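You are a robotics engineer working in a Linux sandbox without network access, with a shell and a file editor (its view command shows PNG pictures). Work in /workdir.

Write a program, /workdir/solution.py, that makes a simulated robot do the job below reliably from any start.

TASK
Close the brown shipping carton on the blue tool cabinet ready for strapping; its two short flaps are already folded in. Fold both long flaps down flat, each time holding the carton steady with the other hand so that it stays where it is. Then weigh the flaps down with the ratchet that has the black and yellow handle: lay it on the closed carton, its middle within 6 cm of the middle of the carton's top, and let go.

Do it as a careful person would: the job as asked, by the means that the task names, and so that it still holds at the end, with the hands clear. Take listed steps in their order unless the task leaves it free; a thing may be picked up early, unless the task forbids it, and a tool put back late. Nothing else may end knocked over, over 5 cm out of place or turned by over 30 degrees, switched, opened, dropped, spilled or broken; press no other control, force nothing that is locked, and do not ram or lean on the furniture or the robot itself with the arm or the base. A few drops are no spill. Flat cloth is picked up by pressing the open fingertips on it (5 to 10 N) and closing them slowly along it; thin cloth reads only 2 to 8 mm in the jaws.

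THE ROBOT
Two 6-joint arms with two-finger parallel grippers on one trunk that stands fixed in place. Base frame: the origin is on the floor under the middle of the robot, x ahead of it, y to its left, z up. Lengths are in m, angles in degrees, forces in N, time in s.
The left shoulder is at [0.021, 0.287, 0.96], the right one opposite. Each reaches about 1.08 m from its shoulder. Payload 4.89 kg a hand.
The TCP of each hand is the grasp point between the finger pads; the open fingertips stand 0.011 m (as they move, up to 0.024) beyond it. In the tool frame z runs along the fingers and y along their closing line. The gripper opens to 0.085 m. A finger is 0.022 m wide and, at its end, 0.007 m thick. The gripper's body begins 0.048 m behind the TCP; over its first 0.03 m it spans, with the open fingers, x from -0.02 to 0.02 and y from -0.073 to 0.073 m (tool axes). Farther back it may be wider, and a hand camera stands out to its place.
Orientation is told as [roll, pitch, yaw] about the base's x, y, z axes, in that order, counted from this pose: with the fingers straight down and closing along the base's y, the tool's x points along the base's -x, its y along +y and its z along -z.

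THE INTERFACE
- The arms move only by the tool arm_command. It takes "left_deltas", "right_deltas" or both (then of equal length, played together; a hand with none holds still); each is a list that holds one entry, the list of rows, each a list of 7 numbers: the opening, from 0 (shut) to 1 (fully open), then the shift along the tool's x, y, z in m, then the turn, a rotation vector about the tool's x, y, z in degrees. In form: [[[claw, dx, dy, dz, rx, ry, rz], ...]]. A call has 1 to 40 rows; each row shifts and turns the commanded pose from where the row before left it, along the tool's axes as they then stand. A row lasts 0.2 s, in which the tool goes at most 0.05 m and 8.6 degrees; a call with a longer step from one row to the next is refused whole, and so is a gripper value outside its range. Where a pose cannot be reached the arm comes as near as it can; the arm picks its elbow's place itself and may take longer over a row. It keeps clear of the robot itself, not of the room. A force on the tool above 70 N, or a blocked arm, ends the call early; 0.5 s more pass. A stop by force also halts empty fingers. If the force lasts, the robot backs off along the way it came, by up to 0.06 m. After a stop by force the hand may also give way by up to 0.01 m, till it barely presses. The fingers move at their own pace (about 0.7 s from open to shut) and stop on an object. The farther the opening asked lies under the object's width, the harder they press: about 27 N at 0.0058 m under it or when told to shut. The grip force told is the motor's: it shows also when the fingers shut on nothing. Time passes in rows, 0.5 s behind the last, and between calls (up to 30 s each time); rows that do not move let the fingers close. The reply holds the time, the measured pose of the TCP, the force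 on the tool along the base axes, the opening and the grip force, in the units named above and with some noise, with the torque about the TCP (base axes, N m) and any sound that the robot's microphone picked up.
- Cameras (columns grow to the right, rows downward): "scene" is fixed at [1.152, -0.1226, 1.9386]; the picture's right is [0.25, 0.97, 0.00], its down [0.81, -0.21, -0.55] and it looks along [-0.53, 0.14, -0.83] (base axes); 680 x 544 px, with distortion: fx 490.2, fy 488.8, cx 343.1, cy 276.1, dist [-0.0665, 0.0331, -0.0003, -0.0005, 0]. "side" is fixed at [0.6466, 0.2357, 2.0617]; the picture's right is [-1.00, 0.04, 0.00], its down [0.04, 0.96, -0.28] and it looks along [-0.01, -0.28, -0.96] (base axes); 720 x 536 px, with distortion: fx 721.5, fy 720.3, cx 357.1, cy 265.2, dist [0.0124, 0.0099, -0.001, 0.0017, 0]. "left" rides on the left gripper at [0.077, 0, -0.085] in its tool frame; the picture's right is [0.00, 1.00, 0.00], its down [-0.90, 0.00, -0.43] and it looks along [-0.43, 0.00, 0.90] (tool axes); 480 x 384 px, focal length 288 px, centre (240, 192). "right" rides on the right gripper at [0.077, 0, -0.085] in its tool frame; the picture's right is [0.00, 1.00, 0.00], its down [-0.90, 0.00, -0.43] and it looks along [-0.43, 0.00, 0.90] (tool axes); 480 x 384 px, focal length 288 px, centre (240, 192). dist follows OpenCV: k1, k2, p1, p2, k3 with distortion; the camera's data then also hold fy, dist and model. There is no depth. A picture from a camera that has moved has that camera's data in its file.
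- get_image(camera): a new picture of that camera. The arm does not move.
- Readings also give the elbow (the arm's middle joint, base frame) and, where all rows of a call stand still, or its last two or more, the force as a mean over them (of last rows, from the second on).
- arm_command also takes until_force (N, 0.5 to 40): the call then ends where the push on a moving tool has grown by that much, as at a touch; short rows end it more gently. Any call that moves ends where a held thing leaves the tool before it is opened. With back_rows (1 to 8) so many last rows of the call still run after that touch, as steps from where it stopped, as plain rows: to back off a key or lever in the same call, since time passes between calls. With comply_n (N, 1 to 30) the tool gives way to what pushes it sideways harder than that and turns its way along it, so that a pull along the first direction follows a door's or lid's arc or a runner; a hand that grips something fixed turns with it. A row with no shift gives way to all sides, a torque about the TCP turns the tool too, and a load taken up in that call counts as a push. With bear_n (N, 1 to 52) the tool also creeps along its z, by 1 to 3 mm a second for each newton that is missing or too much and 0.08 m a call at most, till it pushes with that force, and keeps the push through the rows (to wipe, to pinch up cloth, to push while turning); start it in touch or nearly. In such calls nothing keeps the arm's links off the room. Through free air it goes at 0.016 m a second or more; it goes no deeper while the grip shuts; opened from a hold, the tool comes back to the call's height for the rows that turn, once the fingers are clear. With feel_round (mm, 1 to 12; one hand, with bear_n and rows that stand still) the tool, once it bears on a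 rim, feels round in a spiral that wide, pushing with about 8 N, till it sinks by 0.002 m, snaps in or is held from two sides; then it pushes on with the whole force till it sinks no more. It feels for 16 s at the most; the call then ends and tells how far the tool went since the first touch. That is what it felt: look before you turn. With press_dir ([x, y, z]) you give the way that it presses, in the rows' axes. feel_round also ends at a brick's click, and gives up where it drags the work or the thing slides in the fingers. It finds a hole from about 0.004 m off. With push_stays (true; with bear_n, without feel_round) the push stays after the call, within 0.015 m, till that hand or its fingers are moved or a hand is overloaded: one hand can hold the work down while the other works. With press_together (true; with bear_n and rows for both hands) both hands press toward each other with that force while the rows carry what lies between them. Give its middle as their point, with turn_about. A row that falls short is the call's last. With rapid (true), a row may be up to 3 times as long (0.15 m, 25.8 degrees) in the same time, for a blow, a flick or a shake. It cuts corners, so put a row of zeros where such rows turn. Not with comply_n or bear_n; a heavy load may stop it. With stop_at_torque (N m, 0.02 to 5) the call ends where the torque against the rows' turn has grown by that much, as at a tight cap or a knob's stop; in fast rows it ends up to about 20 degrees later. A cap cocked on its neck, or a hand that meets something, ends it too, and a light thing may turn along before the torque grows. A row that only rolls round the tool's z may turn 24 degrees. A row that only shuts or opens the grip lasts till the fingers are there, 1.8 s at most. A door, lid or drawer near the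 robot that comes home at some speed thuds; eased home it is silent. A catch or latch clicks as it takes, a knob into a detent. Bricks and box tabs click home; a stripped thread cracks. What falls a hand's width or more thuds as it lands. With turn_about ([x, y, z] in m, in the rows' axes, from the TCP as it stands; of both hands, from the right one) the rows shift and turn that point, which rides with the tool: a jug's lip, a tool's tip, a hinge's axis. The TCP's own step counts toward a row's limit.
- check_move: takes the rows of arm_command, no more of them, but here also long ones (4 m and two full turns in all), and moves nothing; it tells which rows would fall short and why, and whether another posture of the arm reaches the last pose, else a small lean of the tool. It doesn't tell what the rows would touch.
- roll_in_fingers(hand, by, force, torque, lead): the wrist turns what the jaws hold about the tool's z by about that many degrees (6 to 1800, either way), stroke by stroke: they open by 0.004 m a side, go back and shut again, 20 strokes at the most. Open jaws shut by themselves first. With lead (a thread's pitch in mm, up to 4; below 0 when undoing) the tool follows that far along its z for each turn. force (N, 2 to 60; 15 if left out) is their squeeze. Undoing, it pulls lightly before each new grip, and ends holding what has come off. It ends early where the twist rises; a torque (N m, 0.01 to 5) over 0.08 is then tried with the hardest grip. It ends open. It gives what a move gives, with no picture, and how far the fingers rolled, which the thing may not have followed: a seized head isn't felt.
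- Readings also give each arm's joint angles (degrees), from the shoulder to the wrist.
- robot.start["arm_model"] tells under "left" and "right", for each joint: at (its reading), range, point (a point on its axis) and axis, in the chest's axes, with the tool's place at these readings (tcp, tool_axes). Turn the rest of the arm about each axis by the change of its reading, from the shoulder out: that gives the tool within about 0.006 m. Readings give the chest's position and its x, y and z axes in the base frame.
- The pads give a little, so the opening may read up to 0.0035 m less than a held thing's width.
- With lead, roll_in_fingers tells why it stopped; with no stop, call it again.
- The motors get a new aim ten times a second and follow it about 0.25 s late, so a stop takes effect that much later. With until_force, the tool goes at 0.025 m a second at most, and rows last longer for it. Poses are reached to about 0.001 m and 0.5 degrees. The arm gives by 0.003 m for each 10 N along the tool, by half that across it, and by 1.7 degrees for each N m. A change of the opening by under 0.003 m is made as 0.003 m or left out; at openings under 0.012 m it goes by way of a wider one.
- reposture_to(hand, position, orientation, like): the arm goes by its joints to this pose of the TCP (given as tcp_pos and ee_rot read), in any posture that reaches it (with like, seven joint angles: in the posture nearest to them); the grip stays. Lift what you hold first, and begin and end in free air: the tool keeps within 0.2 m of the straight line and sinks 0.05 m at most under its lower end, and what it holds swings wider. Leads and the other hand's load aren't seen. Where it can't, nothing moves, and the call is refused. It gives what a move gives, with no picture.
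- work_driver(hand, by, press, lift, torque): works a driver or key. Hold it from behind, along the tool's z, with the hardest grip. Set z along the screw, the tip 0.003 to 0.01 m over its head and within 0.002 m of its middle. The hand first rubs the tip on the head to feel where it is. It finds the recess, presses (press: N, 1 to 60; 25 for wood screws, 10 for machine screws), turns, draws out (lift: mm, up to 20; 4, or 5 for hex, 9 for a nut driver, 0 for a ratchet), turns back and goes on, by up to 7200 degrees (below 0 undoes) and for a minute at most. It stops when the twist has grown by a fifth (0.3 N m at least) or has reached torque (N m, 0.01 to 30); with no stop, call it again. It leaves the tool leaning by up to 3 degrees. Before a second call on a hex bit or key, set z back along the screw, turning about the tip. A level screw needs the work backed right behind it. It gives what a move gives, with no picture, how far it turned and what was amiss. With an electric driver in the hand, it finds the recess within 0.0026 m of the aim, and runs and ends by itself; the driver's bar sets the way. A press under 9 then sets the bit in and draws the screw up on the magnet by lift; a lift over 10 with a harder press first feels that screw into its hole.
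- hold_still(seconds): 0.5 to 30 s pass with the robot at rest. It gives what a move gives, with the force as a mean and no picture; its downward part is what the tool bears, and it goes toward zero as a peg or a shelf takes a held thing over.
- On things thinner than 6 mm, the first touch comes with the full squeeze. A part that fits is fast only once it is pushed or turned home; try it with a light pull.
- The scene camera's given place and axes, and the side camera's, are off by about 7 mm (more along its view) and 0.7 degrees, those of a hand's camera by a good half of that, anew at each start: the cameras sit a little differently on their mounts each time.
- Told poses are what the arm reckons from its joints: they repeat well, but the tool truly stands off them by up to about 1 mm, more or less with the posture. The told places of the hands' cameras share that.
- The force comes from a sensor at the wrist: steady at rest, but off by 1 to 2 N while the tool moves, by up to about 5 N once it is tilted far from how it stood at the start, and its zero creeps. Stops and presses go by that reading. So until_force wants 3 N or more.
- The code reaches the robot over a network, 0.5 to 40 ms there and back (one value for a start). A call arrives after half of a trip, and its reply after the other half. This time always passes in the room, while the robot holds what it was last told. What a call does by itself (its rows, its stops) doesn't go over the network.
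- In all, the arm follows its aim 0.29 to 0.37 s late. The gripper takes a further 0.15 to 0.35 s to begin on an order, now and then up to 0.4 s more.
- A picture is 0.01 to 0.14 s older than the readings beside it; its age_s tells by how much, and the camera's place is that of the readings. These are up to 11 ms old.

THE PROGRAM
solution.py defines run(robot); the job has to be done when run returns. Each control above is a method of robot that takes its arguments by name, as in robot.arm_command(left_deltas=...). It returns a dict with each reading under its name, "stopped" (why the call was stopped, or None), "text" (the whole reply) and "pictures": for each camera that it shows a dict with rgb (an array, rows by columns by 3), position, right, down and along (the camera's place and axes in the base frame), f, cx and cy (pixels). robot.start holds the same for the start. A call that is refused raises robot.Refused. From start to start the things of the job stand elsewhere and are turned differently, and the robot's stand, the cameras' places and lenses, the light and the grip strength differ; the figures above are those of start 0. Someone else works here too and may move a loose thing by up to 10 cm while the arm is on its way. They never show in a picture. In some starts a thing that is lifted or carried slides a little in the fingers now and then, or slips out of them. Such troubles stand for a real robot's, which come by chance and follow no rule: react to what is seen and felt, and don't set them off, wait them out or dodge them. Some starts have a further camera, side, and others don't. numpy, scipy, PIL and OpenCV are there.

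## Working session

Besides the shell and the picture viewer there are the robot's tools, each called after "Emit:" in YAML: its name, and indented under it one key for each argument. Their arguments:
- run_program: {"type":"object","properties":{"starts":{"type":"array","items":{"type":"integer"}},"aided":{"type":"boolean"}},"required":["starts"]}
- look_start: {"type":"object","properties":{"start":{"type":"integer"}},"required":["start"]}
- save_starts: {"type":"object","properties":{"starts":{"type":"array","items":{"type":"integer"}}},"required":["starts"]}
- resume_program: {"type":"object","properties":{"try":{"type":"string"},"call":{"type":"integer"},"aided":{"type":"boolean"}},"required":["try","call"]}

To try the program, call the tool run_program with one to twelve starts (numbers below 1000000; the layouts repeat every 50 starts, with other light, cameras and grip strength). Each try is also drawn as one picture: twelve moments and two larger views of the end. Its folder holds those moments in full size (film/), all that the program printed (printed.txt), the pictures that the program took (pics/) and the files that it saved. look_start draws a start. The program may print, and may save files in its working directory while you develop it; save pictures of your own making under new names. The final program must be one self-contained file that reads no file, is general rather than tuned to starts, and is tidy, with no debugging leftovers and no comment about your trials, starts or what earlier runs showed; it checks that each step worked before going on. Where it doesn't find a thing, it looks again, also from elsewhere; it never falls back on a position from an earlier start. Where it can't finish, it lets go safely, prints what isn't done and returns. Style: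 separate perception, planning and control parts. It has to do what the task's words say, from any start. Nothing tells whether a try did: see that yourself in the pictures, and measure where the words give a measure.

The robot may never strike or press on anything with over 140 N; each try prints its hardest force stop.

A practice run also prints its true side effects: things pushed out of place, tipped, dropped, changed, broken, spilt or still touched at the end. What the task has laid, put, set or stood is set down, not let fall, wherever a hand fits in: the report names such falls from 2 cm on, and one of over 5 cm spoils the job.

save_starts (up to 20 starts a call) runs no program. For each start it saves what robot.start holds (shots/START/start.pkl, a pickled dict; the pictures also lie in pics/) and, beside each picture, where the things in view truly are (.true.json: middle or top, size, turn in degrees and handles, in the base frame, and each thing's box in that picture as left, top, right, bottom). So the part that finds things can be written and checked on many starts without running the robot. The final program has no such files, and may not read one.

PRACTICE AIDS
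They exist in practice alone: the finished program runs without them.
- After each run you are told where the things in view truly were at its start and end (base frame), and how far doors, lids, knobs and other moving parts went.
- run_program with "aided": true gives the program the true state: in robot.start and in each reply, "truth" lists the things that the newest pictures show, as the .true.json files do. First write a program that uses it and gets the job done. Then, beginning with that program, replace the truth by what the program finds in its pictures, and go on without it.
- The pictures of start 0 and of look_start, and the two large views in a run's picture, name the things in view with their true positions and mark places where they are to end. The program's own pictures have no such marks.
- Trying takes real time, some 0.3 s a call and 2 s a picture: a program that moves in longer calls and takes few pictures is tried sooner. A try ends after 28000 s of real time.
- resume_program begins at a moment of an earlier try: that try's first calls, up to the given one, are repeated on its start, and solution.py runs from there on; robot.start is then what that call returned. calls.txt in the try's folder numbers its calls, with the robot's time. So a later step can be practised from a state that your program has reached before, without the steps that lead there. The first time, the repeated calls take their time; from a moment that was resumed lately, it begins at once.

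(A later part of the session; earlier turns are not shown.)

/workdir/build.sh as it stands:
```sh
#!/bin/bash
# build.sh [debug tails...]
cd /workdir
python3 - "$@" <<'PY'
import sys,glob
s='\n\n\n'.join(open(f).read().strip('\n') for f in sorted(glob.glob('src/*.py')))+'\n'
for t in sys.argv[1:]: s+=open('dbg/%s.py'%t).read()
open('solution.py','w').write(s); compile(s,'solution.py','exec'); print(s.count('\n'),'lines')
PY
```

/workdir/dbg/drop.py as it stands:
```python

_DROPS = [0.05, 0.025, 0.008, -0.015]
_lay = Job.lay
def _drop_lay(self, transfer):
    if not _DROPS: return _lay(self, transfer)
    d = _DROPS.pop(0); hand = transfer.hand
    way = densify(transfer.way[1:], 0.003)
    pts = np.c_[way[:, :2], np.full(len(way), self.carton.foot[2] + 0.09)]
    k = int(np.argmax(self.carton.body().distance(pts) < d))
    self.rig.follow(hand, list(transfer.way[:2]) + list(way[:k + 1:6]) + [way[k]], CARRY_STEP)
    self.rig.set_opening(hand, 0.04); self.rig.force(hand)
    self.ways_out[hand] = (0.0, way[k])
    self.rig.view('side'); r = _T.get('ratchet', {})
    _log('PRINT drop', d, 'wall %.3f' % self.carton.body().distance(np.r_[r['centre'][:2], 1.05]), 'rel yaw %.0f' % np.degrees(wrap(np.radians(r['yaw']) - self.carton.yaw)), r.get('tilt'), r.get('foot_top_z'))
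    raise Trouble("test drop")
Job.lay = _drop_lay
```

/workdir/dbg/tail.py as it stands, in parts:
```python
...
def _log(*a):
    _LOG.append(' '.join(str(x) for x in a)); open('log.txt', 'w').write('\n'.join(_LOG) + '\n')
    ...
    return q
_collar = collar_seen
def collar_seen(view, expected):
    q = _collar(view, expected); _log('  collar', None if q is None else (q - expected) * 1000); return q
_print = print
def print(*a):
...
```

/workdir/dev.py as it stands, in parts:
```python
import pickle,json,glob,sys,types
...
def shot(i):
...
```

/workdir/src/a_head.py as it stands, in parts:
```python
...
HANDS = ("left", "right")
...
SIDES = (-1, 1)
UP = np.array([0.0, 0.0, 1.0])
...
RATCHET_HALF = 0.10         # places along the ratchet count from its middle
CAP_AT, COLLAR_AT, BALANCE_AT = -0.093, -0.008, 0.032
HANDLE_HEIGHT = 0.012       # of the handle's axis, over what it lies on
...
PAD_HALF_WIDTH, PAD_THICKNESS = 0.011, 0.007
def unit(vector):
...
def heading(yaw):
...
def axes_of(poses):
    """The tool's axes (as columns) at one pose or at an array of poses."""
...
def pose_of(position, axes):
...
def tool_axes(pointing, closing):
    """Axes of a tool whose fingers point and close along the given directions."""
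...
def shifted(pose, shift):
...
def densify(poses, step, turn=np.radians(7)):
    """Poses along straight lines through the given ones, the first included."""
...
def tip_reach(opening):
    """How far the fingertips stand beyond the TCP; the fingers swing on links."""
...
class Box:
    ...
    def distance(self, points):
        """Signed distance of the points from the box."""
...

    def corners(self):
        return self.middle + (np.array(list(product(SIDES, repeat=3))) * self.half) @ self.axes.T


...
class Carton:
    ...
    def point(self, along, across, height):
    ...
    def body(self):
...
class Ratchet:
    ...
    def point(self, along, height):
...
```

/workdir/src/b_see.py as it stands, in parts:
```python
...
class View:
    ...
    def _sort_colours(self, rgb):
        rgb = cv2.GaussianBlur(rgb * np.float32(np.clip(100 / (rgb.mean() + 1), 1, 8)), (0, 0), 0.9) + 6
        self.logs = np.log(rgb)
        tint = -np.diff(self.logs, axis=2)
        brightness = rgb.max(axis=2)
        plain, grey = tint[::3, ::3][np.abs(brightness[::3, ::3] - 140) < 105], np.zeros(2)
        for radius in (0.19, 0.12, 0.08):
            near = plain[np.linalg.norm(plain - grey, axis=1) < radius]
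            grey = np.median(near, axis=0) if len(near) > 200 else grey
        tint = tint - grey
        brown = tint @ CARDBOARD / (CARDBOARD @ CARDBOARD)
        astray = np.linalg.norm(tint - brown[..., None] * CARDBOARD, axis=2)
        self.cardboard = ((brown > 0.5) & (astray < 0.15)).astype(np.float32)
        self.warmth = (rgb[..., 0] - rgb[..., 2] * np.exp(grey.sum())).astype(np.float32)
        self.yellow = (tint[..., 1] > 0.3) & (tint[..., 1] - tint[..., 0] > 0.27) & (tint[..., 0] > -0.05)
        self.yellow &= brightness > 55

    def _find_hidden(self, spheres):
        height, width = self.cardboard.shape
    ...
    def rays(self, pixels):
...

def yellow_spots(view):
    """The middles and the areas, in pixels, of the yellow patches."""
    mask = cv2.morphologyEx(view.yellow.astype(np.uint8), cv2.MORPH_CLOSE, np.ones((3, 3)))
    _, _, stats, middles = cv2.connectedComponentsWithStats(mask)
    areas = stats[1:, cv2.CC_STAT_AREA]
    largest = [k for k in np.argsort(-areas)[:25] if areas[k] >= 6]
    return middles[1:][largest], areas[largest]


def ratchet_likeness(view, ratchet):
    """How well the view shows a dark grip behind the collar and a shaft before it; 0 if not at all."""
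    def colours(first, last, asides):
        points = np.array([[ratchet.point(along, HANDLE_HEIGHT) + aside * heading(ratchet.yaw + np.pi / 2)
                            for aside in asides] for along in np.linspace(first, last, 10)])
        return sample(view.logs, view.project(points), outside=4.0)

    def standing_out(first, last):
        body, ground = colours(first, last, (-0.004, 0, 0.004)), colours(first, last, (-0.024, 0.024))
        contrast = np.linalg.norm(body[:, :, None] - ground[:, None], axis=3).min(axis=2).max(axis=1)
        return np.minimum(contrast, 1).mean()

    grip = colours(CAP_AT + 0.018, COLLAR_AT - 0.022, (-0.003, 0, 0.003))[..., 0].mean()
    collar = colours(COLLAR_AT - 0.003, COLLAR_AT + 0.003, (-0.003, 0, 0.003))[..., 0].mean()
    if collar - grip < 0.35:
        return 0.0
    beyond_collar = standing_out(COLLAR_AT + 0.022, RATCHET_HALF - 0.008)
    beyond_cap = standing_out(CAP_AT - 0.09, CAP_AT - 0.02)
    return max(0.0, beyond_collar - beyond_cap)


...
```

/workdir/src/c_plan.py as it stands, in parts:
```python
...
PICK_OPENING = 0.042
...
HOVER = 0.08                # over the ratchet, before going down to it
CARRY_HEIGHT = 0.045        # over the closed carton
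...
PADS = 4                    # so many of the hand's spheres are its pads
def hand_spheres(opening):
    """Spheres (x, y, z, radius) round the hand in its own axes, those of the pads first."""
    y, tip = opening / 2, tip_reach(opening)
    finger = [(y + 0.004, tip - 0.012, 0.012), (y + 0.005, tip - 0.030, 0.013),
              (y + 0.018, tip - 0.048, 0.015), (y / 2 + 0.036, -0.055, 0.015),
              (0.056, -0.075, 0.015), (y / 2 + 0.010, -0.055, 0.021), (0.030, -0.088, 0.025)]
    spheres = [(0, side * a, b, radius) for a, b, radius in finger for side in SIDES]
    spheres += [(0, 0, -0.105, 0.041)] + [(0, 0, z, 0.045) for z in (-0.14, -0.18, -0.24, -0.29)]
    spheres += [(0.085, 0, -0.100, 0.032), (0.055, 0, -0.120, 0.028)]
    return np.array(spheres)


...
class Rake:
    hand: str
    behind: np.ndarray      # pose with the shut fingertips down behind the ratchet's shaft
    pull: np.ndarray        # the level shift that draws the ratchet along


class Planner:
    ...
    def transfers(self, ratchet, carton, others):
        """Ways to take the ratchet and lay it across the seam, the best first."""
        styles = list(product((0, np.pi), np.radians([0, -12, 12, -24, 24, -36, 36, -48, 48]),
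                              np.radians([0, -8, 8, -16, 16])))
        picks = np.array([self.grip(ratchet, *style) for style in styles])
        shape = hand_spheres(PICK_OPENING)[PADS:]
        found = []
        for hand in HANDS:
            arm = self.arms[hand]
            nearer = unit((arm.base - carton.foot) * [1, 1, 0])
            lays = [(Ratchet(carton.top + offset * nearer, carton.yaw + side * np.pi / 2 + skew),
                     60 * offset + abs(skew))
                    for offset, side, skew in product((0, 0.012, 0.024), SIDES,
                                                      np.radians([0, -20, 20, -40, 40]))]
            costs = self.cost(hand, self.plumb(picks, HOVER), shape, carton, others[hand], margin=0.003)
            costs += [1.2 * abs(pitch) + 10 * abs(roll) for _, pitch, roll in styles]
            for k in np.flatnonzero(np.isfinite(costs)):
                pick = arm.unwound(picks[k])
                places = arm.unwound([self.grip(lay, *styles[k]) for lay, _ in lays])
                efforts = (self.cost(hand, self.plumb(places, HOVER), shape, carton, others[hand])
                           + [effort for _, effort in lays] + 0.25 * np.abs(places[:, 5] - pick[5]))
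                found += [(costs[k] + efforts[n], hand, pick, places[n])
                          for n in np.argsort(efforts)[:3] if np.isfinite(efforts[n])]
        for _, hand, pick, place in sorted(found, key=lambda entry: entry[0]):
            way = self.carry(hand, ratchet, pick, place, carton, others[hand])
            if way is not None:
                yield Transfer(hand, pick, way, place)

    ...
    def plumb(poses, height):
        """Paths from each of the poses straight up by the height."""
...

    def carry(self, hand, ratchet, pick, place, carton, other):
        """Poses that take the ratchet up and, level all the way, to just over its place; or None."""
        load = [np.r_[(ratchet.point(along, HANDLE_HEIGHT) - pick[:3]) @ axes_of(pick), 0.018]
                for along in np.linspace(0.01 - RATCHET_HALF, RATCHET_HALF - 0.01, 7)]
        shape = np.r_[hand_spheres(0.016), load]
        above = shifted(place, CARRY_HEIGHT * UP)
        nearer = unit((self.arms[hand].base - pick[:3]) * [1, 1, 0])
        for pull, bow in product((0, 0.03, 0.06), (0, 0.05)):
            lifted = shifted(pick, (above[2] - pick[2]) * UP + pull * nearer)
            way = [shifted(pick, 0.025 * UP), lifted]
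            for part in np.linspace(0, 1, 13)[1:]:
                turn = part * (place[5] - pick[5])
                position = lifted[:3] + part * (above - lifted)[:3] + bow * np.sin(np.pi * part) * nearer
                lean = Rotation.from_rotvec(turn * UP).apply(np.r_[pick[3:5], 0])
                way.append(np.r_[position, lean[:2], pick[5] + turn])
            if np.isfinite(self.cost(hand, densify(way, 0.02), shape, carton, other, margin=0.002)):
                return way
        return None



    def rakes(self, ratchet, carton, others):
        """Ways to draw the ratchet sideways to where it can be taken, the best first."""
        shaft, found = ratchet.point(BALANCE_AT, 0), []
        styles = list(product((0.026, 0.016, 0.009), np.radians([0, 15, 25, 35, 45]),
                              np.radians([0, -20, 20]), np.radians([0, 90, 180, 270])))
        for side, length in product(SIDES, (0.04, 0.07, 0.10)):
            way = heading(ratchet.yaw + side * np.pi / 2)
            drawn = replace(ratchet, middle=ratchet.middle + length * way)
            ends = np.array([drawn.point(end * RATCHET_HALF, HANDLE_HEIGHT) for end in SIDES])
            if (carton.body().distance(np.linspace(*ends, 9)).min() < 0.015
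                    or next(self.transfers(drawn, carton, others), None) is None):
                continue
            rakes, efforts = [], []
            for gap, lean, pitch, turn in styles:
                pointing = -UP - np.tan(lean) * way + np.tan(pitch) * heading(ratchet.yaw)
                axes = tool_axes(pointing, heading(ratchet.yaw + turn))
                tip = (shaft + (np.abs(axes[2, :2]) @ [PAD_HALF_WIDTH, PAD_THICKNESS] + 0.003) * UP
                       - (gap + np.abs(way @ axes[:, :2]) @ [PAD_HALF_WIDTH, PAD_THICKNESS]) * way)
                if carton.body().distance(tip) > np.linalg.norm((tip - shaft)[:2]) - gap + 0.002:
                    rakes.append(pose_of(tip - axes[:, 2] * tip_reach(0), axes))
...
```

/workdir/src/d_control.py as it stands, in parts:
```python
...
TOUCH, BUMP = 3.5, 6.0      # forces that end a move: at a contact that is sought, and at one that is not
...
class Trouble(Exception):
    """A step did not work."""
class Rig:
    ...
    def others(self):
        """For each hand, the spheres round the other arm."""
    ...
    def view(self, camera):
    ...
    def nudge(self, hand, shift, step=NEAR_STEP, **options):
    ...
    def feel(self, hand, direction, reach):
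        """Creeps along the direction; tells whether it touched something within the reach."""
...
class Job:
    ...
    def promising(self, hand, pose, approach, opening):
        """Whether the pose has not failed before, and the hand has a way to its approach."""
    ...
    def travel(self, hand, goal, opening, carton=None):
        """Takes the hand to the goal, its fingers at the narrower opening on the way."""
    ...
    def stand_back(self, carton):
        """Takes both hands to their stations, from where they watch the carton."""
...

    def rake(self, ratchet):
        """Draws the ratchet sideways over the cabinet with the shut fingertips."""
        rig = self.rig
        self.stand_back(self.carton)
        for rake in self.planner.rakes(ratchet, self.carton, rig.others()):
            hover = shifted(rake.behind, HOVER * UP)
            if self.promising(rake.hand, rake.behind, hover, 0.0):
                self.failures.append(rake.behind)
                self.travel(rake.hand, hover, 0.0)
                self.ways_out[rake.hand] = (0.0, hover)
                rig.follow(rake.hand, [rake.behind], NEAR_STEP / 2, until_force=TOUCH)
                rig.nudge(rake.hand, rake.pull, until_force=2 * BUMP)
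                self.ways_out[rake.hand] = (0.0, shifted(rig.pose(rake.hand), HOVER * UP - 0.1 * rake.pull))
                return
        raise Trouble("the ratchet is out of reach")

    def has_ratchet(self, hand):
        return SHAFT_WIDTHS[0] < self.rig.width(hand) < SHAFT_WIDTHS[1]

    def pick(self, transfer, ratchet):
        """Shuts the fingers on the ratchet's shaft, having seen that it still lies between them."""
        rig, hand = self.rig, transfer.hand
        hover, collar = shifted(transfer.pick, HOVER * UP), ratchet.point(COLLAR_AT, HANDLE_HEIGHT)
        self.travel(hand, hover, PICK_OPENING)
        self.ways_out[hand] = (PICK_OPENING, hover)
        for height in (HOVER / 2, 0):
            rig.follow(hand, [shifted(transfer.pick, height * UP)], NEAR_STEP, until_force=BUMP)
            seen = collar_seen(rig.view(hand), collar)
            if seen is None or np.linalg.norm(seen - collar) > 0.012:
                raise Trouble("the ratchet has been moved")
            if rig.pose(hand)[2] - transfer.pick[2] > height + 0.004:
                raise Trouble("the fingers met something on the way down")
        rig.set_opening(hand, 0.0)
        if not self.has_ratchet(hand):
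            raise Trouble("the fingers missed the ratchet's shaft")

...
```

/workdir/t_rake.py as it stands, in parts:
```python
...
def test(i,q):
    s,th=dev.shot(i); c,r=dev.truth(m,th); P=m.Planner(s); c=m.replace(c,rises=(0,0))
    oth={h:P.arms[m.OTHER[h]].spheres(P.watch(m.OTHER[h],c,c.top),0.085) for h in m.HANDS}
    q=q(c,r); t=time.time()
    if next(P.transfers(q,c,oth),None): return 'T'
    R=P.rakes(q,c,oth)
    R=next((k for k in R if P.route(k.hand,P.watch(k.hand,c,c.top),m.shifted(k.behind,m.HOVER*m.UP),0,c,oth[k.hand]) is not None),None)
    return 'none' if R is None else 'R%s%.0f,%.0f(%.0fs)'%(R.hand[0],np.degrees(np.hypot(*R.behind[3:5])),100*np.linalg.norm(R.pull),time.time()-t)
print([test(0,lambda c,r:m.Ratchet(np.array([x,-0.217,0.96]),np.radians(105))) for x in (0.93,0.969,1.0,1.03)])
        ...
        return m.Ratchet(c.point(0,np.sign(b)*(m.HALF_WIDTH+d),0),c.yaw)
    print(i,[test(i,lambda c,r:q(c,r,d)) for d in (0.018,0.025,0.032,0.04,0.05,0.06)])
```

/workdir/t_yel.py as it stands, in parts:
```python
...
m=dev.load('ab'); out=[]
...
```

View /workdir/v/x.png

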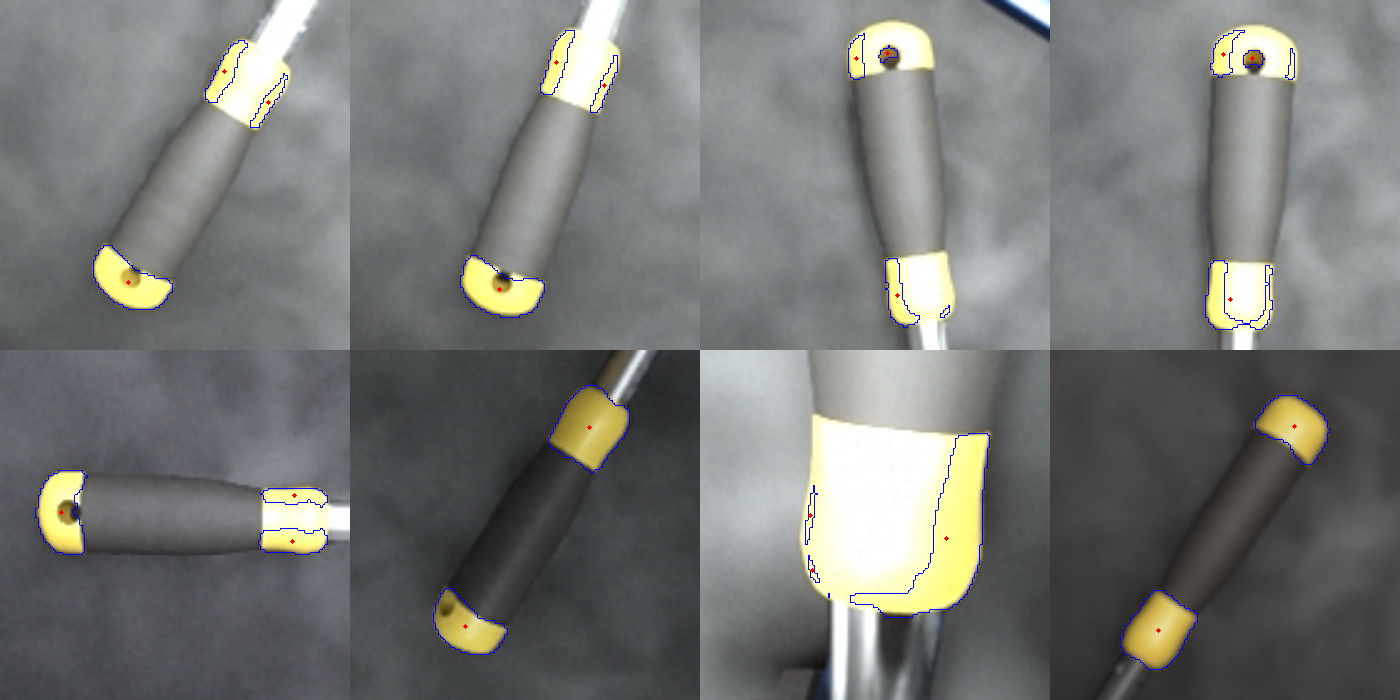

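```bash
cd /workdir && python3 - <<'EOF'
p='/workdir/src/b_see.py'; s=open(p).read()
s=s.replace('''        rgb = cv2.GaussianBlur(rgb * np.float32''','''        glare = rgb[..., :2].min(axis=2) > 235
        rgb = cv2.GaussianBlur(rgb * np.float32''')
s=s.replace('''        self.yellow = (tint[..., 1] > 0.3) & (tint[..., 1] - tint[..., 0] > 0.27) & (tint[..., 0] > -0.05)
        self.yellow &= brightness > 55
''','''        yellow = (tint[..., 1] > 0.3) & (tint[..., 1] - tint[..., 0] > 0.27) & (tint[..., 0] > -0.05)
        yellow = (yellow & (brightness > 55) | glare & (tint[..., 1] > 0.15)).astype(np.uint8)
        self.yellow = yellow | glare & cv2.morphologyEx(yellow, cv2.MORPH_CLOSE, np.ones((41, 41)))
''')
old=s[s.index('def yellow_spots'):s.index('def ratchet_likeness')]
s=s.replace(old,'''def yellow_spots(view):
    """The middles and the areas, in pixels, of the largest yellow patches."""
    mask = cv2.morphologyEx(view.yellow, cv2.MORPH_CLOSE, np.ones((3, 3)))
    hulls = [cv2.convexHull(contour) for contour in cv2.findContours(mask, cv2.RETR_EXTERNAL, cv2.CHAIN_APPROX_SIMPLE)[0]]
    spots = [(cv2.moments(hull), cv2.arcLength(hull, True)) for hull in hulls]
    spots = [(m["m00"] + rim / 2 + 1, m["m10"] / m["m00"], m["m01"] / m["m00"]) for m, rim in spots if m["m00"] >= 2]
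    spots = np.reshape(sorted(spots, reverse=True)[:25], (-1, 3))
    return spots[:, 1:], spots[:, 0]


''')
old=s[s.index('def collar_seen'):]
s=s.replace(old,'''def collar_miss(view, ratchet):
    """How far, across the line of sight, the nearest yellow patch is from the ratchet's collar."""
    middles, areas = yellow_spots(view)
    sight = ratchet.point(COLLAR_AT, HANDLE_HEIGHT) - view.eye
    large = np.sqrt(areas) * (sight @ view.axes[2]) / view.focal[0] > 0.008
    return np.linalg.norm(np.cross(view.rays(middles[large]), sight), axis=1).min(initial=np.inf)
''')
open(p,'w').write(s)

p='/workdir/src/c_plan.py'; s=open(p).read()
s=s.replace("np.radians([0, -12, 12, -24, 24, -36, 36, -48, 48])","np.radians([0, -12, 12, -24, 24, 36, 48])")
old=s[s.index('    def carry(self'):]
s=s.replace(old,'''    def carry(self, hand, ratchet, pick, place, carton, other):
        """Poses that take the ratchet up and, level all the way, to just over its place; or None."""
        spine = ratchet.spine()
        shape = np.r_[hand_spheres(0.016), np.c_[(spine - pick[:3]) @ axes_of(pick), np.full(len(spine), 0.018)]]
        above = shifted(place, CARRY_HEIGHT * UP)
        nearer = unit((self.arms[hand].base - pick[:3]) * [1, 1, 0])
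        off_wall = carton.body().clearing(spine, 0.035) * [1, 1, 0]
        for pull, bow in product((0, 0.03, 0.06), (0, 0.05)):
            lifted = shifted(pick, (above[2] - pick[2]) * UP + off_wall + pull * nearer)
            way = [shifted(pick, 0.025 * UP + off_wall), lifted]
            for part in np.linspace(0, 1, 13)[1:]:
                turn = part * (place[5] - pick[5])
                position = lifted[:3] + part * (above - lifted)[:3] + bow * np.sin(np.pi * part) * nearer
                lean = Rotation.from_rotvec(turn * UP).apply(np.r_[pick[3:5], 0])
                way.append(np.r_[position, lean[:2], pick[5] + turn])
            if np.isfinite(self.cost(hand, densify(way, 0.02), shape, carton, other, margin=0.002)):
                return way
        return None

    def rakes(self, ratchet, carton, others):
        """Ways to draw the ratchet sideways to where it can be taken, the best first."""
        found = []
        for side, length in product(SIDES, (0.05, 0.075, 0.10)):
            way = heading(ratchet.yaw + side * np.pi / 2)
            drawn = replace(ratchet, middle=ratchet.middle + length * way)
            if (carton.body().distance(drawn.spine()).min() < 0.015
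                    or next(self.transfers(drawn, carton, others), None) is None):
                continue
            styles = list(product(np.radians([0, 15, 25, 35, 45]), np.radians([0, -20, 20]),
                                  np.radians([0, 90, 180, 270])))
            poses, gaps = map(np.array, zip(*(self.hook(ratchet, carton, way, *style) for style in styles)))
            paths = self.plumb(poses, HOVER)
            paths = np.concatenate([paths, paths + np.r_[length * way, 0, 0, 0]], axis=1)
            efforts = np.array([lean + abs(pitch) for lean, pitch, _ in styles]) + 10 * length - 150 * gaps
            for hand in HANDS:
                costs = efforts + self.cost(hand, paths, hand_spheres(0)[PADS:], carton, others[hand], margin=0)
                found += [(cost, Rake(hand, pose, way, length + gap))
                          for cost, pose, gap in zip(costs, poses, gaps) if np.isfinite(cost) and gap > 0]
        return [rake for _, rake in sorted(found, key=lambda entry: entry[0])]

    @staticmethod
    def hook(ratchet, carton, way, lean, pitch, turn):
        """The pose with the shut fingertips as far behind the shaft as the carton lets them, and that gap."""
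        axes = tool_axes(-UP - np.tan(lean) * way + np.tan(pitch) * heading(ratchet.yaw), heading(ratchet.yaw + turn))
        depth, height = np.abs(np.array([way, UP]) @ axes[:, :2]) @ [PAD_HALF_WIDTH, PAD_THICKNESS]
        shaft = ratchet.point(BALANCE_AT, height + 0.003)
        gap = 0.024 + min(0, carton.body().distance(shaft - (0.024 + 2 * depth) * way))
        return pose_of(shaft - (gap + depth) * way - axes[:, 2] * tip_reach(0), axes), gap
''')
s=s.replace('''    pull: np.ndarray        # the level shift that draws the ratchet along
''','''    way: np.ndarray         # the level direction in which they draw it
    length: float
''')
open(p,'w').write(s)

p='/workdir/src/a_head.py'; s=open(p).read()
s=s.replace('''    def corners(self):''','''    def clearing(self, points, gap):
        """The shift that takes the nearest of the points to that gap from the box, if it is nearer."""
        distances = self.distance(points)
        nearest = points[np.argmin(distances)]
        return unit(self.distance(nearest + 0.001 * np.eye(3)) - distances.min()) * max(0, gap - distances.min())

    def corners(self):''')
s=s.rstrip('\n')+'''

    def spine(self):
        """Points along its axis."""
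        return np.array([self.point(along, HANDLE_HEIGHT) for along in np.linspace(-0.9, 0.9, 9) * RATCHET_HALF])
'''
open(p,'w').write(s)

p='/workdir/src/d_control.py'; s=open(p).read()
old=s[s.index('    def rake(self'):s.index('    def has_ratchet')]
s=s.replace(old,'''    def rake(self, ratchet):
        """Hooks the shut fingertips behind the ratchet's shaft and draws it sideways over the cabinet."""
        rig = self.rig
        self.stand_back(self.carton)
        for rake in self.planner.rakes(ratchet, self.carton, rig.others()):
            hand, hover = rake.hand, shifted(rake.behind, HOVER * UP + 0.012 * rake.way)
            if not self.promising(hand, rake.behind, hover, 0.0):
                continue
            self.failures.append(rake.behind)
            self.travel(hand, hover, 0.0)
            self.ways_out[hand] = (0.0, hover)
            rig.nudge(hand, (0.028 - HOVER) * UP, until_force=BUMP)
            if rig.feel(hand, -rake.way, 0.018):
                rig.nudge(hand, 0.0015 * rake.way)
            rig.feel(hand, -UP, 0.028)
            rig.nudge(hand, rake.length * rake.way, until_force=2 * BUMP)
            self.ways_out[hand] = (0.0, shifted(rig.pose(hand), HOVER * UP - 0.01 * rake.way))
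            return
        raise Trouble("the ratchet is out of reach")

''')
s=s.replace('''        hover, collar = shifted(transfer.pick, HOVER * UP), ratchet.point(COLLAR_AT, HANDLE_HEIGHT)
''','''        hover = shifted(transfer.pick, HOVER * UP)
''')
s=s.replace('''            seen = collar_seen(rig.view(hand), collar)
            if seen is None or np.linalg.norm(seen - collar) > 0.012:
''','''            if collar_miss(rig.view(hand), ratchet) > 0.011:
''')
open(p,'w').write(s)

p='/workdir/dbg/tail.py'; s=open(p).read()
old=s[s.index('_collar = '):s.index('_print = ')]
s=s.replace(old,'''_collar = collar_miss
def collar_miss(view, r):
    q = _collar(view, r); _log('  collar', '%.1f' % (q * 1000)); return q
''')
open(p,'w').write(s)
EOF
sed -i 's/np.linalg.norm(R.pull)/R.length/; s/m.shifted(k.behind,m.HOVER\*m.UP)/m.shifted(k.behind,m.HOVER*m.UP+0.012*k.way)/; s/(0.018,0.025,0.032,0.04,0.05,0.06)/(0.012,0.017,0.025,0.04,0.05)/' t_rake.py
python3 t_yel.py >/dev/null; python3 t_rake.py; python3 t_see.py scene,left,right,side
```

```text
['T', 'Rr35,7(1s)', 'Rr35,10(0s)', 'Rr45,12(0s)']
1 ['none', 'Rl45,6(2s)', 'Rl35,6(2s)', 'Rl35,7(2s)', 'T']
2 ['none', 'Rl45,6(1s)', 'Rl35,6(2s)', 'Rl35,7(2s)', 'T']
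3 ['none', 'Rl45,6(1s)', 'Rl35,6(2s)', 'Rl35,7(3s)', 'T']
6 ['none', 'Rr45,6(2s)', 'Rr35,6(2s)', 'Rr35,7(2s)', 'T']
17 ['none', 'none', 'none', 'none', 'none']
27 ['none', 'Rr45,11(1s)', 'Rr35,9(0s)', 'Rr38,9(0s)', 'Rr38,7(1s)']
0 1.1s [ 6.1 -0.3 -1.2  0.1 -0.3 -0.5] 0.98 ['-4,-6,-0', '-2,-9,2', '-', '-3,-9,1']
1 1.0s [ 1.1  3.8 -3.8 -0.1 -0.   0.1] 0.98 ['-', '-', '1,3,0', '-0,5,-1']
2 1.0s [ 1.1 -0.9 -0.9  0.6 -0.4  0.6] 0.99 ['-0,-3,-2', '-', '5,1,-0', '-0,2,-0']
3 0.9s [ 1.7 -0.7  1.2 -0.1  0.  -0.7] 0.99 ['-1,1,1', '-', '-8,-1,1', '-5,0,1']
4 1.0s [ 3.4 -1.5 -8.  -0.2  1.  -0.8] 0.98 ['-', '-', '6,-2,0', '2,-2,0']
5 0.7s [ 3.9  0.8 -5.9  0.  -0.7  0.3] 0.99 ['2,-0,0', '6,5,0', '5,2,0', '4,-0,-0']
12 0.8s [ 0.1  1.  -0.7 -0.3  0.9 -0.2] 0.99 ['9,-1,-1', '-1,0,-2', '-101,8,176', '-1,1,-1']
14 0.7s [-2.2 -3.7 -8.6  0.4 -0.   0.6] 0.98 ['-7,-3,0', '-7,-5,-0', '-1,0,1', '-3,-2,0']
35 1.0s [ 7.3  2.4 -8.6 -0.5  0.4  0.7] 0.99 ['-4,-7,-1', '-', '-6,-6,1', '-6,-7,0']
mean [ 1.5 -0.5 -2.4 -0.  -0.1  0. ] sd [2.7 2.  3.  0.4 0.6 0.6] max [7.3 4.5 8.6 1.  2.1 1.6]
```

View /workdir/v/x.png

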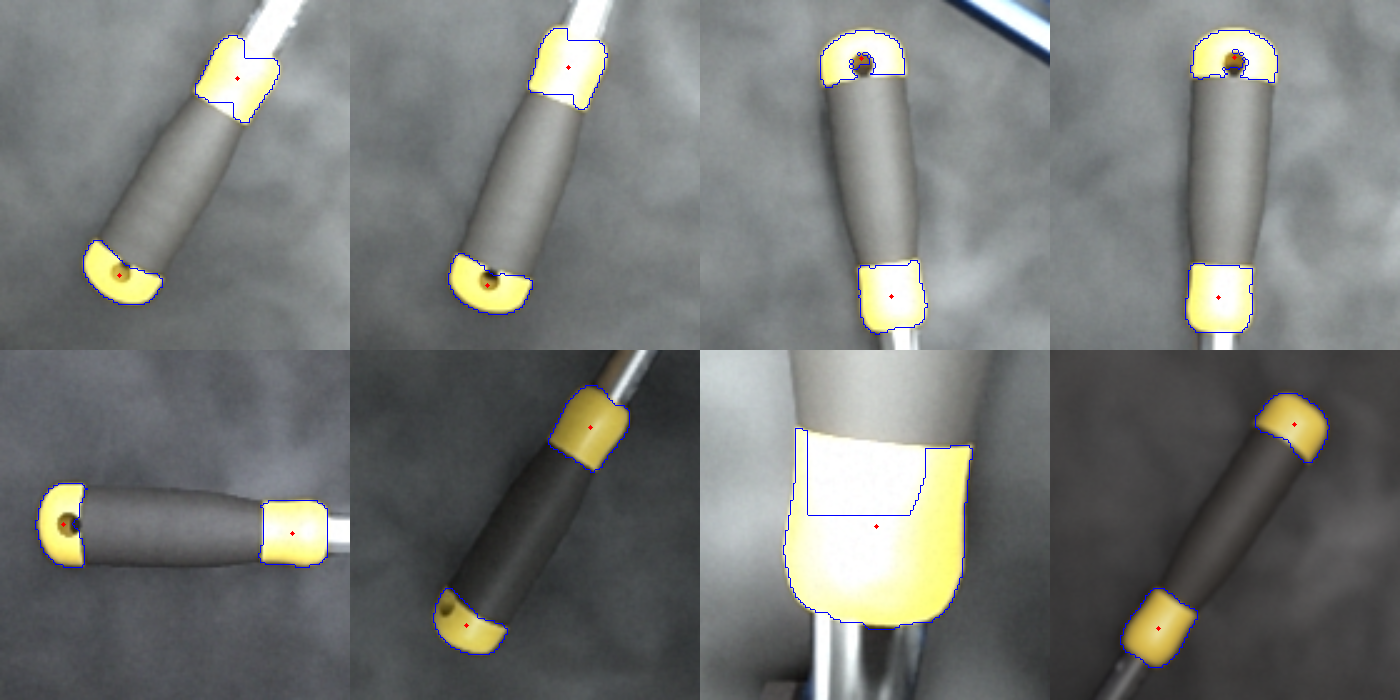

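```bash
cd /workdir && python3 - <<'EOF'
p='/workdir/src/c_plan.py'; s=open(p).read()
s=s.replace("np.radians([0, -12, 12, -24, 24, 36, 48])","np.radians([0, -12, 12, -24, 24, -36, 36, -48, 48])")
s=s.replace('''        shape = hand_spheres(PICK_OPENING)[PADS:]
        found = []
''','''        shape = hand_spheres(PICK_OPENING)[PADS:]
        headroom = cdist(picks[:, :3] + axes_of(picks) @ shape[-2, :3], ratchet.spine()).min(axis=1)
        found = []
''')
s=s.replace('''            for k in np.flatnonzero(np.isfinite(costs)):
                pick = arm.unwound''','''            for k in np.flatnonzero(np.isfinite(costs) & (headroom > 0.06)):
                pick = arm.unwound''')
s=s.replace('''their pads first''','''their pads first''')
s=s.replace('''"""Spheres (x, y, z, radius) round the hand in its own axes, those of the pads first."""''','''"""Spheres (x, y, z, radius) round the hand in its own axes: the pads' first, the camera's last."""''')
s=s.replace("spheres += [(0.085, 0, -0.100, 0.032), (0.055, 0, -0.120, 0.028)]","spheres += [(0.055, 0, -0.120, 0.028), (0.085, 0, -0.100, 0.032)]")
s=s.replace("shape[-2, :3]","shape[-1, :3]")
open(p,'w').write(s)
EOF
python3 t_rake.py | tail -2; sed -i 's/_DROPS = .*/_DROPS = [0.03, 0.015, 0.005, -0.005]/' dbg/drop.py; ./build.sh tail drop
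```

```text
17 ['none', 'none', 'none', 'none', 'none']
27 ['none', 'Rr45,6(1s)', 'Rr35,6(1s)', 'Rr45,7(1s)', 'T']
1357 lines
```

Emit:
run_program:
  starts: [9,11,17,19]
  aided: true

```text
start 9: the program ran to its end; ended at 420 s after 206 calls; force stops 0; side effects: ratchet was dropped, not set down; ratchet was let fall 15 cm into its place; picture: runs/013_start9/film.png
truly, at the start (base frame, m): empty shipping carton middle [0.605, -0.219, 1.051], turned -86.0 degrees; empty shipping carton front flap middle [0.525, -0.224, 1.192], turned to -35.2 degrees (shut -90.0, open 60.0); empty shipping carton back flap middle [0.685, -0.214, 1.192], turned to -35.2 degrees (shut -90.0, open 60.0); ratchet middle [0.545, 0.095, 0.976], turned -69.0 degrees; empty shipping carton left flap middle [0.598, -0.113, 1.142], turned to -90.0 degrees (shut -90.0, open 60.0); empty shipping carton right flap middle [0.612, -0.325, 1.142], turned to -90.0 degrees (shut -90.0, open 60.0); aluminium block middle [0.609, -0.279, 1.016], turned -176.0 degrees; aluminium block middle [0.601, -0.159, 1.016], turned -176.0 degrees
truly, at the end (base frame, m): empty shipping carton middle [0.606, -0.222, 1.051], turned -86.0 degrees; empty shipping carton front flap middle [0.549, -0.226, 1.147], turned to -90.0 degrees (shut -90.0, open 60.0); empty shipping carton back flap middle [0.662, -0.218, 1.147], turned to -90.0 degrees (shut -90.0, open 60.0); ratchet middle [0.679, -0.041, 0.975], turned -13.0 degrees; empty shipping carton right flap middle [0.613, -0.328, 1.142], turned to -90.0 degrees (shut -90.0, open 60.0); empty shipping carton left flap middle [0.598, -0.116, 1.142], turned to -90.0 degrees (shut -90.0, open 60.0)
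truly, parts that move: empty shipping carton front flap turns from -90 (shut) to 60 (open) degrees: -35.2 at the start, -90 to -35.2 on the way, -90 at the end; empty shipping carton back flap turns from -90 (shut) to 60 (open) degrees: -35.2 at the start, -90 to -35.2 on the way, -90 at the end; empty shipping carton left flap turns from -90 (shut) to 60 (open) degrees: -90 at the start, -90 to -90 on the way, -90 at the end; empty shipping carton right flap turns from -90 (shut) to 60 (open) degrees: -90 at the start, -90 to -90 on the way, -90 at the end; top tool cabinet drawer slides from 0 (shut) to 375 (open) mm: 0 at the start, 0 to 0 on the way, 0 at the end; second tool cabinet drawer slides from 0 (shut) to 375 (open) mm: 0 at the start, 0 to 0 on the way, 0 at the end
Setback: the ratchet has been moved.
Setback: test drop.
Setback: the ratchet is out of reach.
Setback: the ratchet is out of reach.
Setback: the ratchet is out of reach.
Setback: the ratchet is out of reach.
Setback: the ratchet is out of reach.
Setback: the ratchet is out of reach.
Setback: the ratchet is out of reach.
Setback: the ratchet is out of reach.
Setback: the ratchet is out of reach.
Setback: the ratchet is out of reach.
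Setback: the ratchet is out of reach.
Setback: the ratchet is out of reach.
Setback: the ratchet is out of reach.
Setback: the ratchet is out of reach.
Not done: the flaps are down, but the ratchet has not been laid in the middle of the top.

start 11: the program ran to its end; ended at 361 s after 242 calls; force stops 0; side effects: none; picture: runs/013_start11/film.png
truly, at the start (base frame, m): empty shipping carton middle [0.605, -0.188, 1.051], turned 2.0 degrees; empty shipping carton front flap middle [0.608, -0.268, 1.192], turned to -35.2 degrees (shut -90.0, open 60.0); empty shipping carton back flap middle [0.602, -0.108, 1.192], turned to -35.2 degrees (shut -90.0, open 60.0); ratchet middle [0.569, 0.173, 0.976], turned -52.0 degrees; empty shipping carton left flap middle [0.499, -0.192, 1.142], turned to -90.0 degrees (shut -90.0, open 60.0); aluminium block middle [0.545, -0.19, 1.016], turned -88.0 degrees; empty shipping carton right flap middle [0.711, -0.183, 1.142], turned to -90.0 degrees (shut -90.0, open 60.0)
truly, at the end (base frame, m): empty shipping carton middle [0.607, -0.19, 1.051], turned 3.0 degrees; empty shipping carton front flap middle [0.609, -0.246, 1.147], turned to -90.0 degrees (shut -90.0, open 60.0); empty shipping carton back flap middle [0.604, -0.133, 1.147], turned to -90.0 degrees (shut -90.0, open 60.0); ratchet middle [0.605, -0.192, 1.165], turned 92.0 degrees; empty shipping carton left flap middle [0.501, -0.194, 1.142], turned to -90.0 degrees (shut -90.0, open 60.0)
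truly, parts that move: empty shipping carton front flap turns from -90 (shut) to 60 (open) degrees: -35.2 at the start, -90 to -35.2 on the way, -90 at the end; empty shipping carton back flap turns from -90 (shut) to 60 (open) degrees: -35.2 at the start, -90 to -35.2 on the way, -90 at the end; empty shipping carton left flap turns from -90 (shut) to 60 (open) degrees: -90 at the start, -90 to -90 on the way, -90 at the end; empty shipping carton right flap turns from -90 (shut) to 60 (open) degrees: -90 at the start, -90 to -90 on the way, -90 at the end; top tool cabinet drawer slides from 0 (shut) to 375 (open) mm: 0 at the start, 0 to 0 on the way, 0 at the end; second tool cabinet drawer slides from 0 (shut) to 375 (open) mm: 0 at the start, 0 to 0 on the way, 0 at the end; third tool cabinet drawer slides from 0 (shut) to 375 (open) mm: 0 at the start, 0 to 0 on the way, 0 at the end
Setback: the ratchet is not where it seemed to be.
Setback: the ratchet is not where it seemed to be.
Setback: test drop.
Setback: test drop.
Setback: test drop.
Setback: test drop.
Done: the carton is closed and the ratchet lies on it.

start 17: the program ran to its end; ended at 502 s after 235 calls; force stops 0; side effects: spanner was pushed out of place; picture: runs/013_start17/film.png
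truly, at the start (base frame, m): empty shipping carton middle [0.8, 0.117, 1.051], turned 0.0 degrees; empty shipping carton front flap middle [0.8, 0.037, 1.192], turned to -35.3 degrees (shut -90.0, open 60.0); empty shipping carton back flap middle [0.8, 0.197, 1.192], turned to -35.5 degrees (shut -90.0, open 60.0); ratchet middle [0.777, -0.229, 0.976], turned 69.0 degrees; empty shipping carton left flap middle [0.694, 0.117, 1.142], turned to -90.0 degrees (shut -90.0, open 60.0)
truly, at the end (base frame, m): empty shipping carton middle [0.802, 0.116, 1.051], turned 0.0 degrees; empty shipping carton front flap middle [0.802, 0.059, 1.147], turned to -90.0 degrees (shut -90.0, open 60.0); empty shipping carton back flap middle [0.801, 0.172, 1.147], turned to -90.0 degrees (shut -90.0, open 60.0); ratchet middle [0.802, 0.111, 1.164], turned 69.0 degrees
truly, parts that move: empty shipping carton front flap turns from -90 (shut) to 60 (open) degrees: -35.3 at the start, -90 to -35.3 on the way, -90 at the end; empty shipping carton back flap turns from -90 (shut) to 60 (open) degrees: -35.5 at the start, -90 to -35.5 on the way, -90 at the end; empty shipping carton left flap turns from -90 (shut) to 60 (open) degrees: -90 at the start, -90 to -90 on the way, -90 at the end; empty shipping carton right flap turns from -90 (shut) to 60 (open) degrees: -90 at the start, -90 to -90 on the way, -90 at the end; top tool cabinet drawer slides from 0 (shut) to 375 (open) mm: 0 at the start, 0 to 0 on the way, 0 at the end; second tool cabinet drawer slides from 0 (shut) to 375 (open) mm: 0 at the start, 0 to 0 on the way, 0 at the end; third tool cabinet drawer slides from 0 (shut) to 375 (open) mm: 0 at the start, 0 to 0 on the way, 0 at the end; fourth tool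 cabinet drawer slides from 0 (shut) to 375 (open) mm: 0 at the start, 0 to 0 on the way, 0 at the end
Setback: test drop.
Setback: test drop.
Setback: the ratchet had to be drawn to where it can be taken.
Setback: the ratchet had to be drawn to where it can be taken.
Setback: test drop.
Setback: the ratchet had to be drawn to where it can be taken.
Setback: test drop.
Done: the carton is closed and the ratchet lies on it.

start 19: the program ran to its end; ended at 385 s after 199 calls; force stops 0; side effects: none; picture: runs/013_start19/film.png
truly, at the start (base frame, m): empty shipping carton middle [0.665, -0.155, 1.051], turned -91.0 degrees; empty shipping carton front flap middle [0.585, -0.153, 1.192], turned to -35.2 degrees (shut -90.0, open 60.0); empty shipping carton back flap middle [0.745, -0.157, 1.192], turned to -35.2 degrees (shut -90.0, open 60.0); ratchet middle [0.517, 0.157, 0.976], turned 45.0 degrees; empty shipping carton right flap middle [0.663, -0.261, 1.142], turned to -90.0 degrees (shut -90.0, open 60.0); empty shipping carton left flap middle [0.667, -0.049, 1.142], turned to -90.0 degrees (shut -90.0, open 60.0)
truly, at the end (base frame, m): empty shipping carton middle [0.666, -0.157, 1.051], turned -92.0 degrees; empty shipping carton front flap middle [0.61, -0.155, 1.147], turned to -90.0 degrees (shut -90.0, open 60.0); empty shipping carton back flap middle [0.723, -0.158, 1.147], turned to -90.0 degrees (shut -90.0, open 60.0); ratchet middle [0.668, -0.155, 1.165], turned 158.0 degrees; empty shipping carton right flap middle [0.663, -0.263, 1.142], turned to -90.0 degrees (shut -90.0, open 60.0)
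truly, parts that move: empty shipping carton front flap turns from -90 (shut) to 60 (open) degrees: -35.2 at the start, -90 to -35.2 on the way, -90 at the end; empty shipping carton back flap turns from -90 (shut) to 60 (open) degrees: -35.2 at the start, -90 to -35.2 on the way, -90 at the end; empty shipping carton right flap turns from -90 (shut) to 60 (open) degrees: -90 at the start, -90 to -90 on the way, -90 at the end; empty shipping carton left flap turns from -90 (shut) to 60 (open) degrees: -90 at the start, -90 to -90 on the way, -90 at the end; top tool cabinet drawer slides from 0 (shut) to 375 (open) mm: 0 at the start, 0 to 0 on the way, 0 at the end; second tool cabinet drawer slides from 0 (shut) to 375 (open) mm: 0 at the start, 0 to 0 on the way, 0 at the end; third tool cabinet drawer slides from 0 (shut) to 375 (open) mm: 0 at the start, 0 to 0 on the way, 0 at the end; fourth tool cabinet drawer slides from 0 (shut) to 375 (open) mm: 0 at the start, 0 to 0 on the way, 0 at the end
Setback: the ratchet has been moved.
Setback: test drop.
Setback: test drop.
Setback: test drop.
Setback: test drop.
Done: the carton is closed and the ratchet lies on it.
```

```bash
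cd /workdir && ls && ls runs && cat build.sh && wc -l src/*
```

```text
build.sh
dbg
dev.py
exp_common.py
lg.py
mont.py
pics
pv.py
runs
shots
solution.py
src
start0
summ.py
t_col.py
t_moved.py
t_plan.py
t_rake.py
t_see.py
t_yel.py
v
003_start6
004_start12
005_start6
006_start6
007_start11
007_start14
007_start6
008_start1
009_start0
010_start2
010_start3
010_start4
010_start5
010_start6
010_start7
011_start0
011_start10
011_start8
012_start11
012_start13
012_start15
012_start9
013_start11
013_start17
013_start19
013_start9
#!/bin/bash
# build.sh [debug tails...]
cd /workdir
python3 - "$@" <<'PY'
import sys,glob
s='\n\n\n'.join(open(f).read().strip('\n') for f in sorted(glob.glob('src/*.py')))+'\n'
for t in sys.argv[1:]: s+=open('dbg/%s.py'%t).read()
open('solution.py','w').write(s); compile(s,'solution.py','exec'); print(s.count('\n'),'lines')
PY
  192 src/a_head.py
  311 src/b_see.py
  397 src/c_plan.py
  386 src/d_control.py
 1286 total
```

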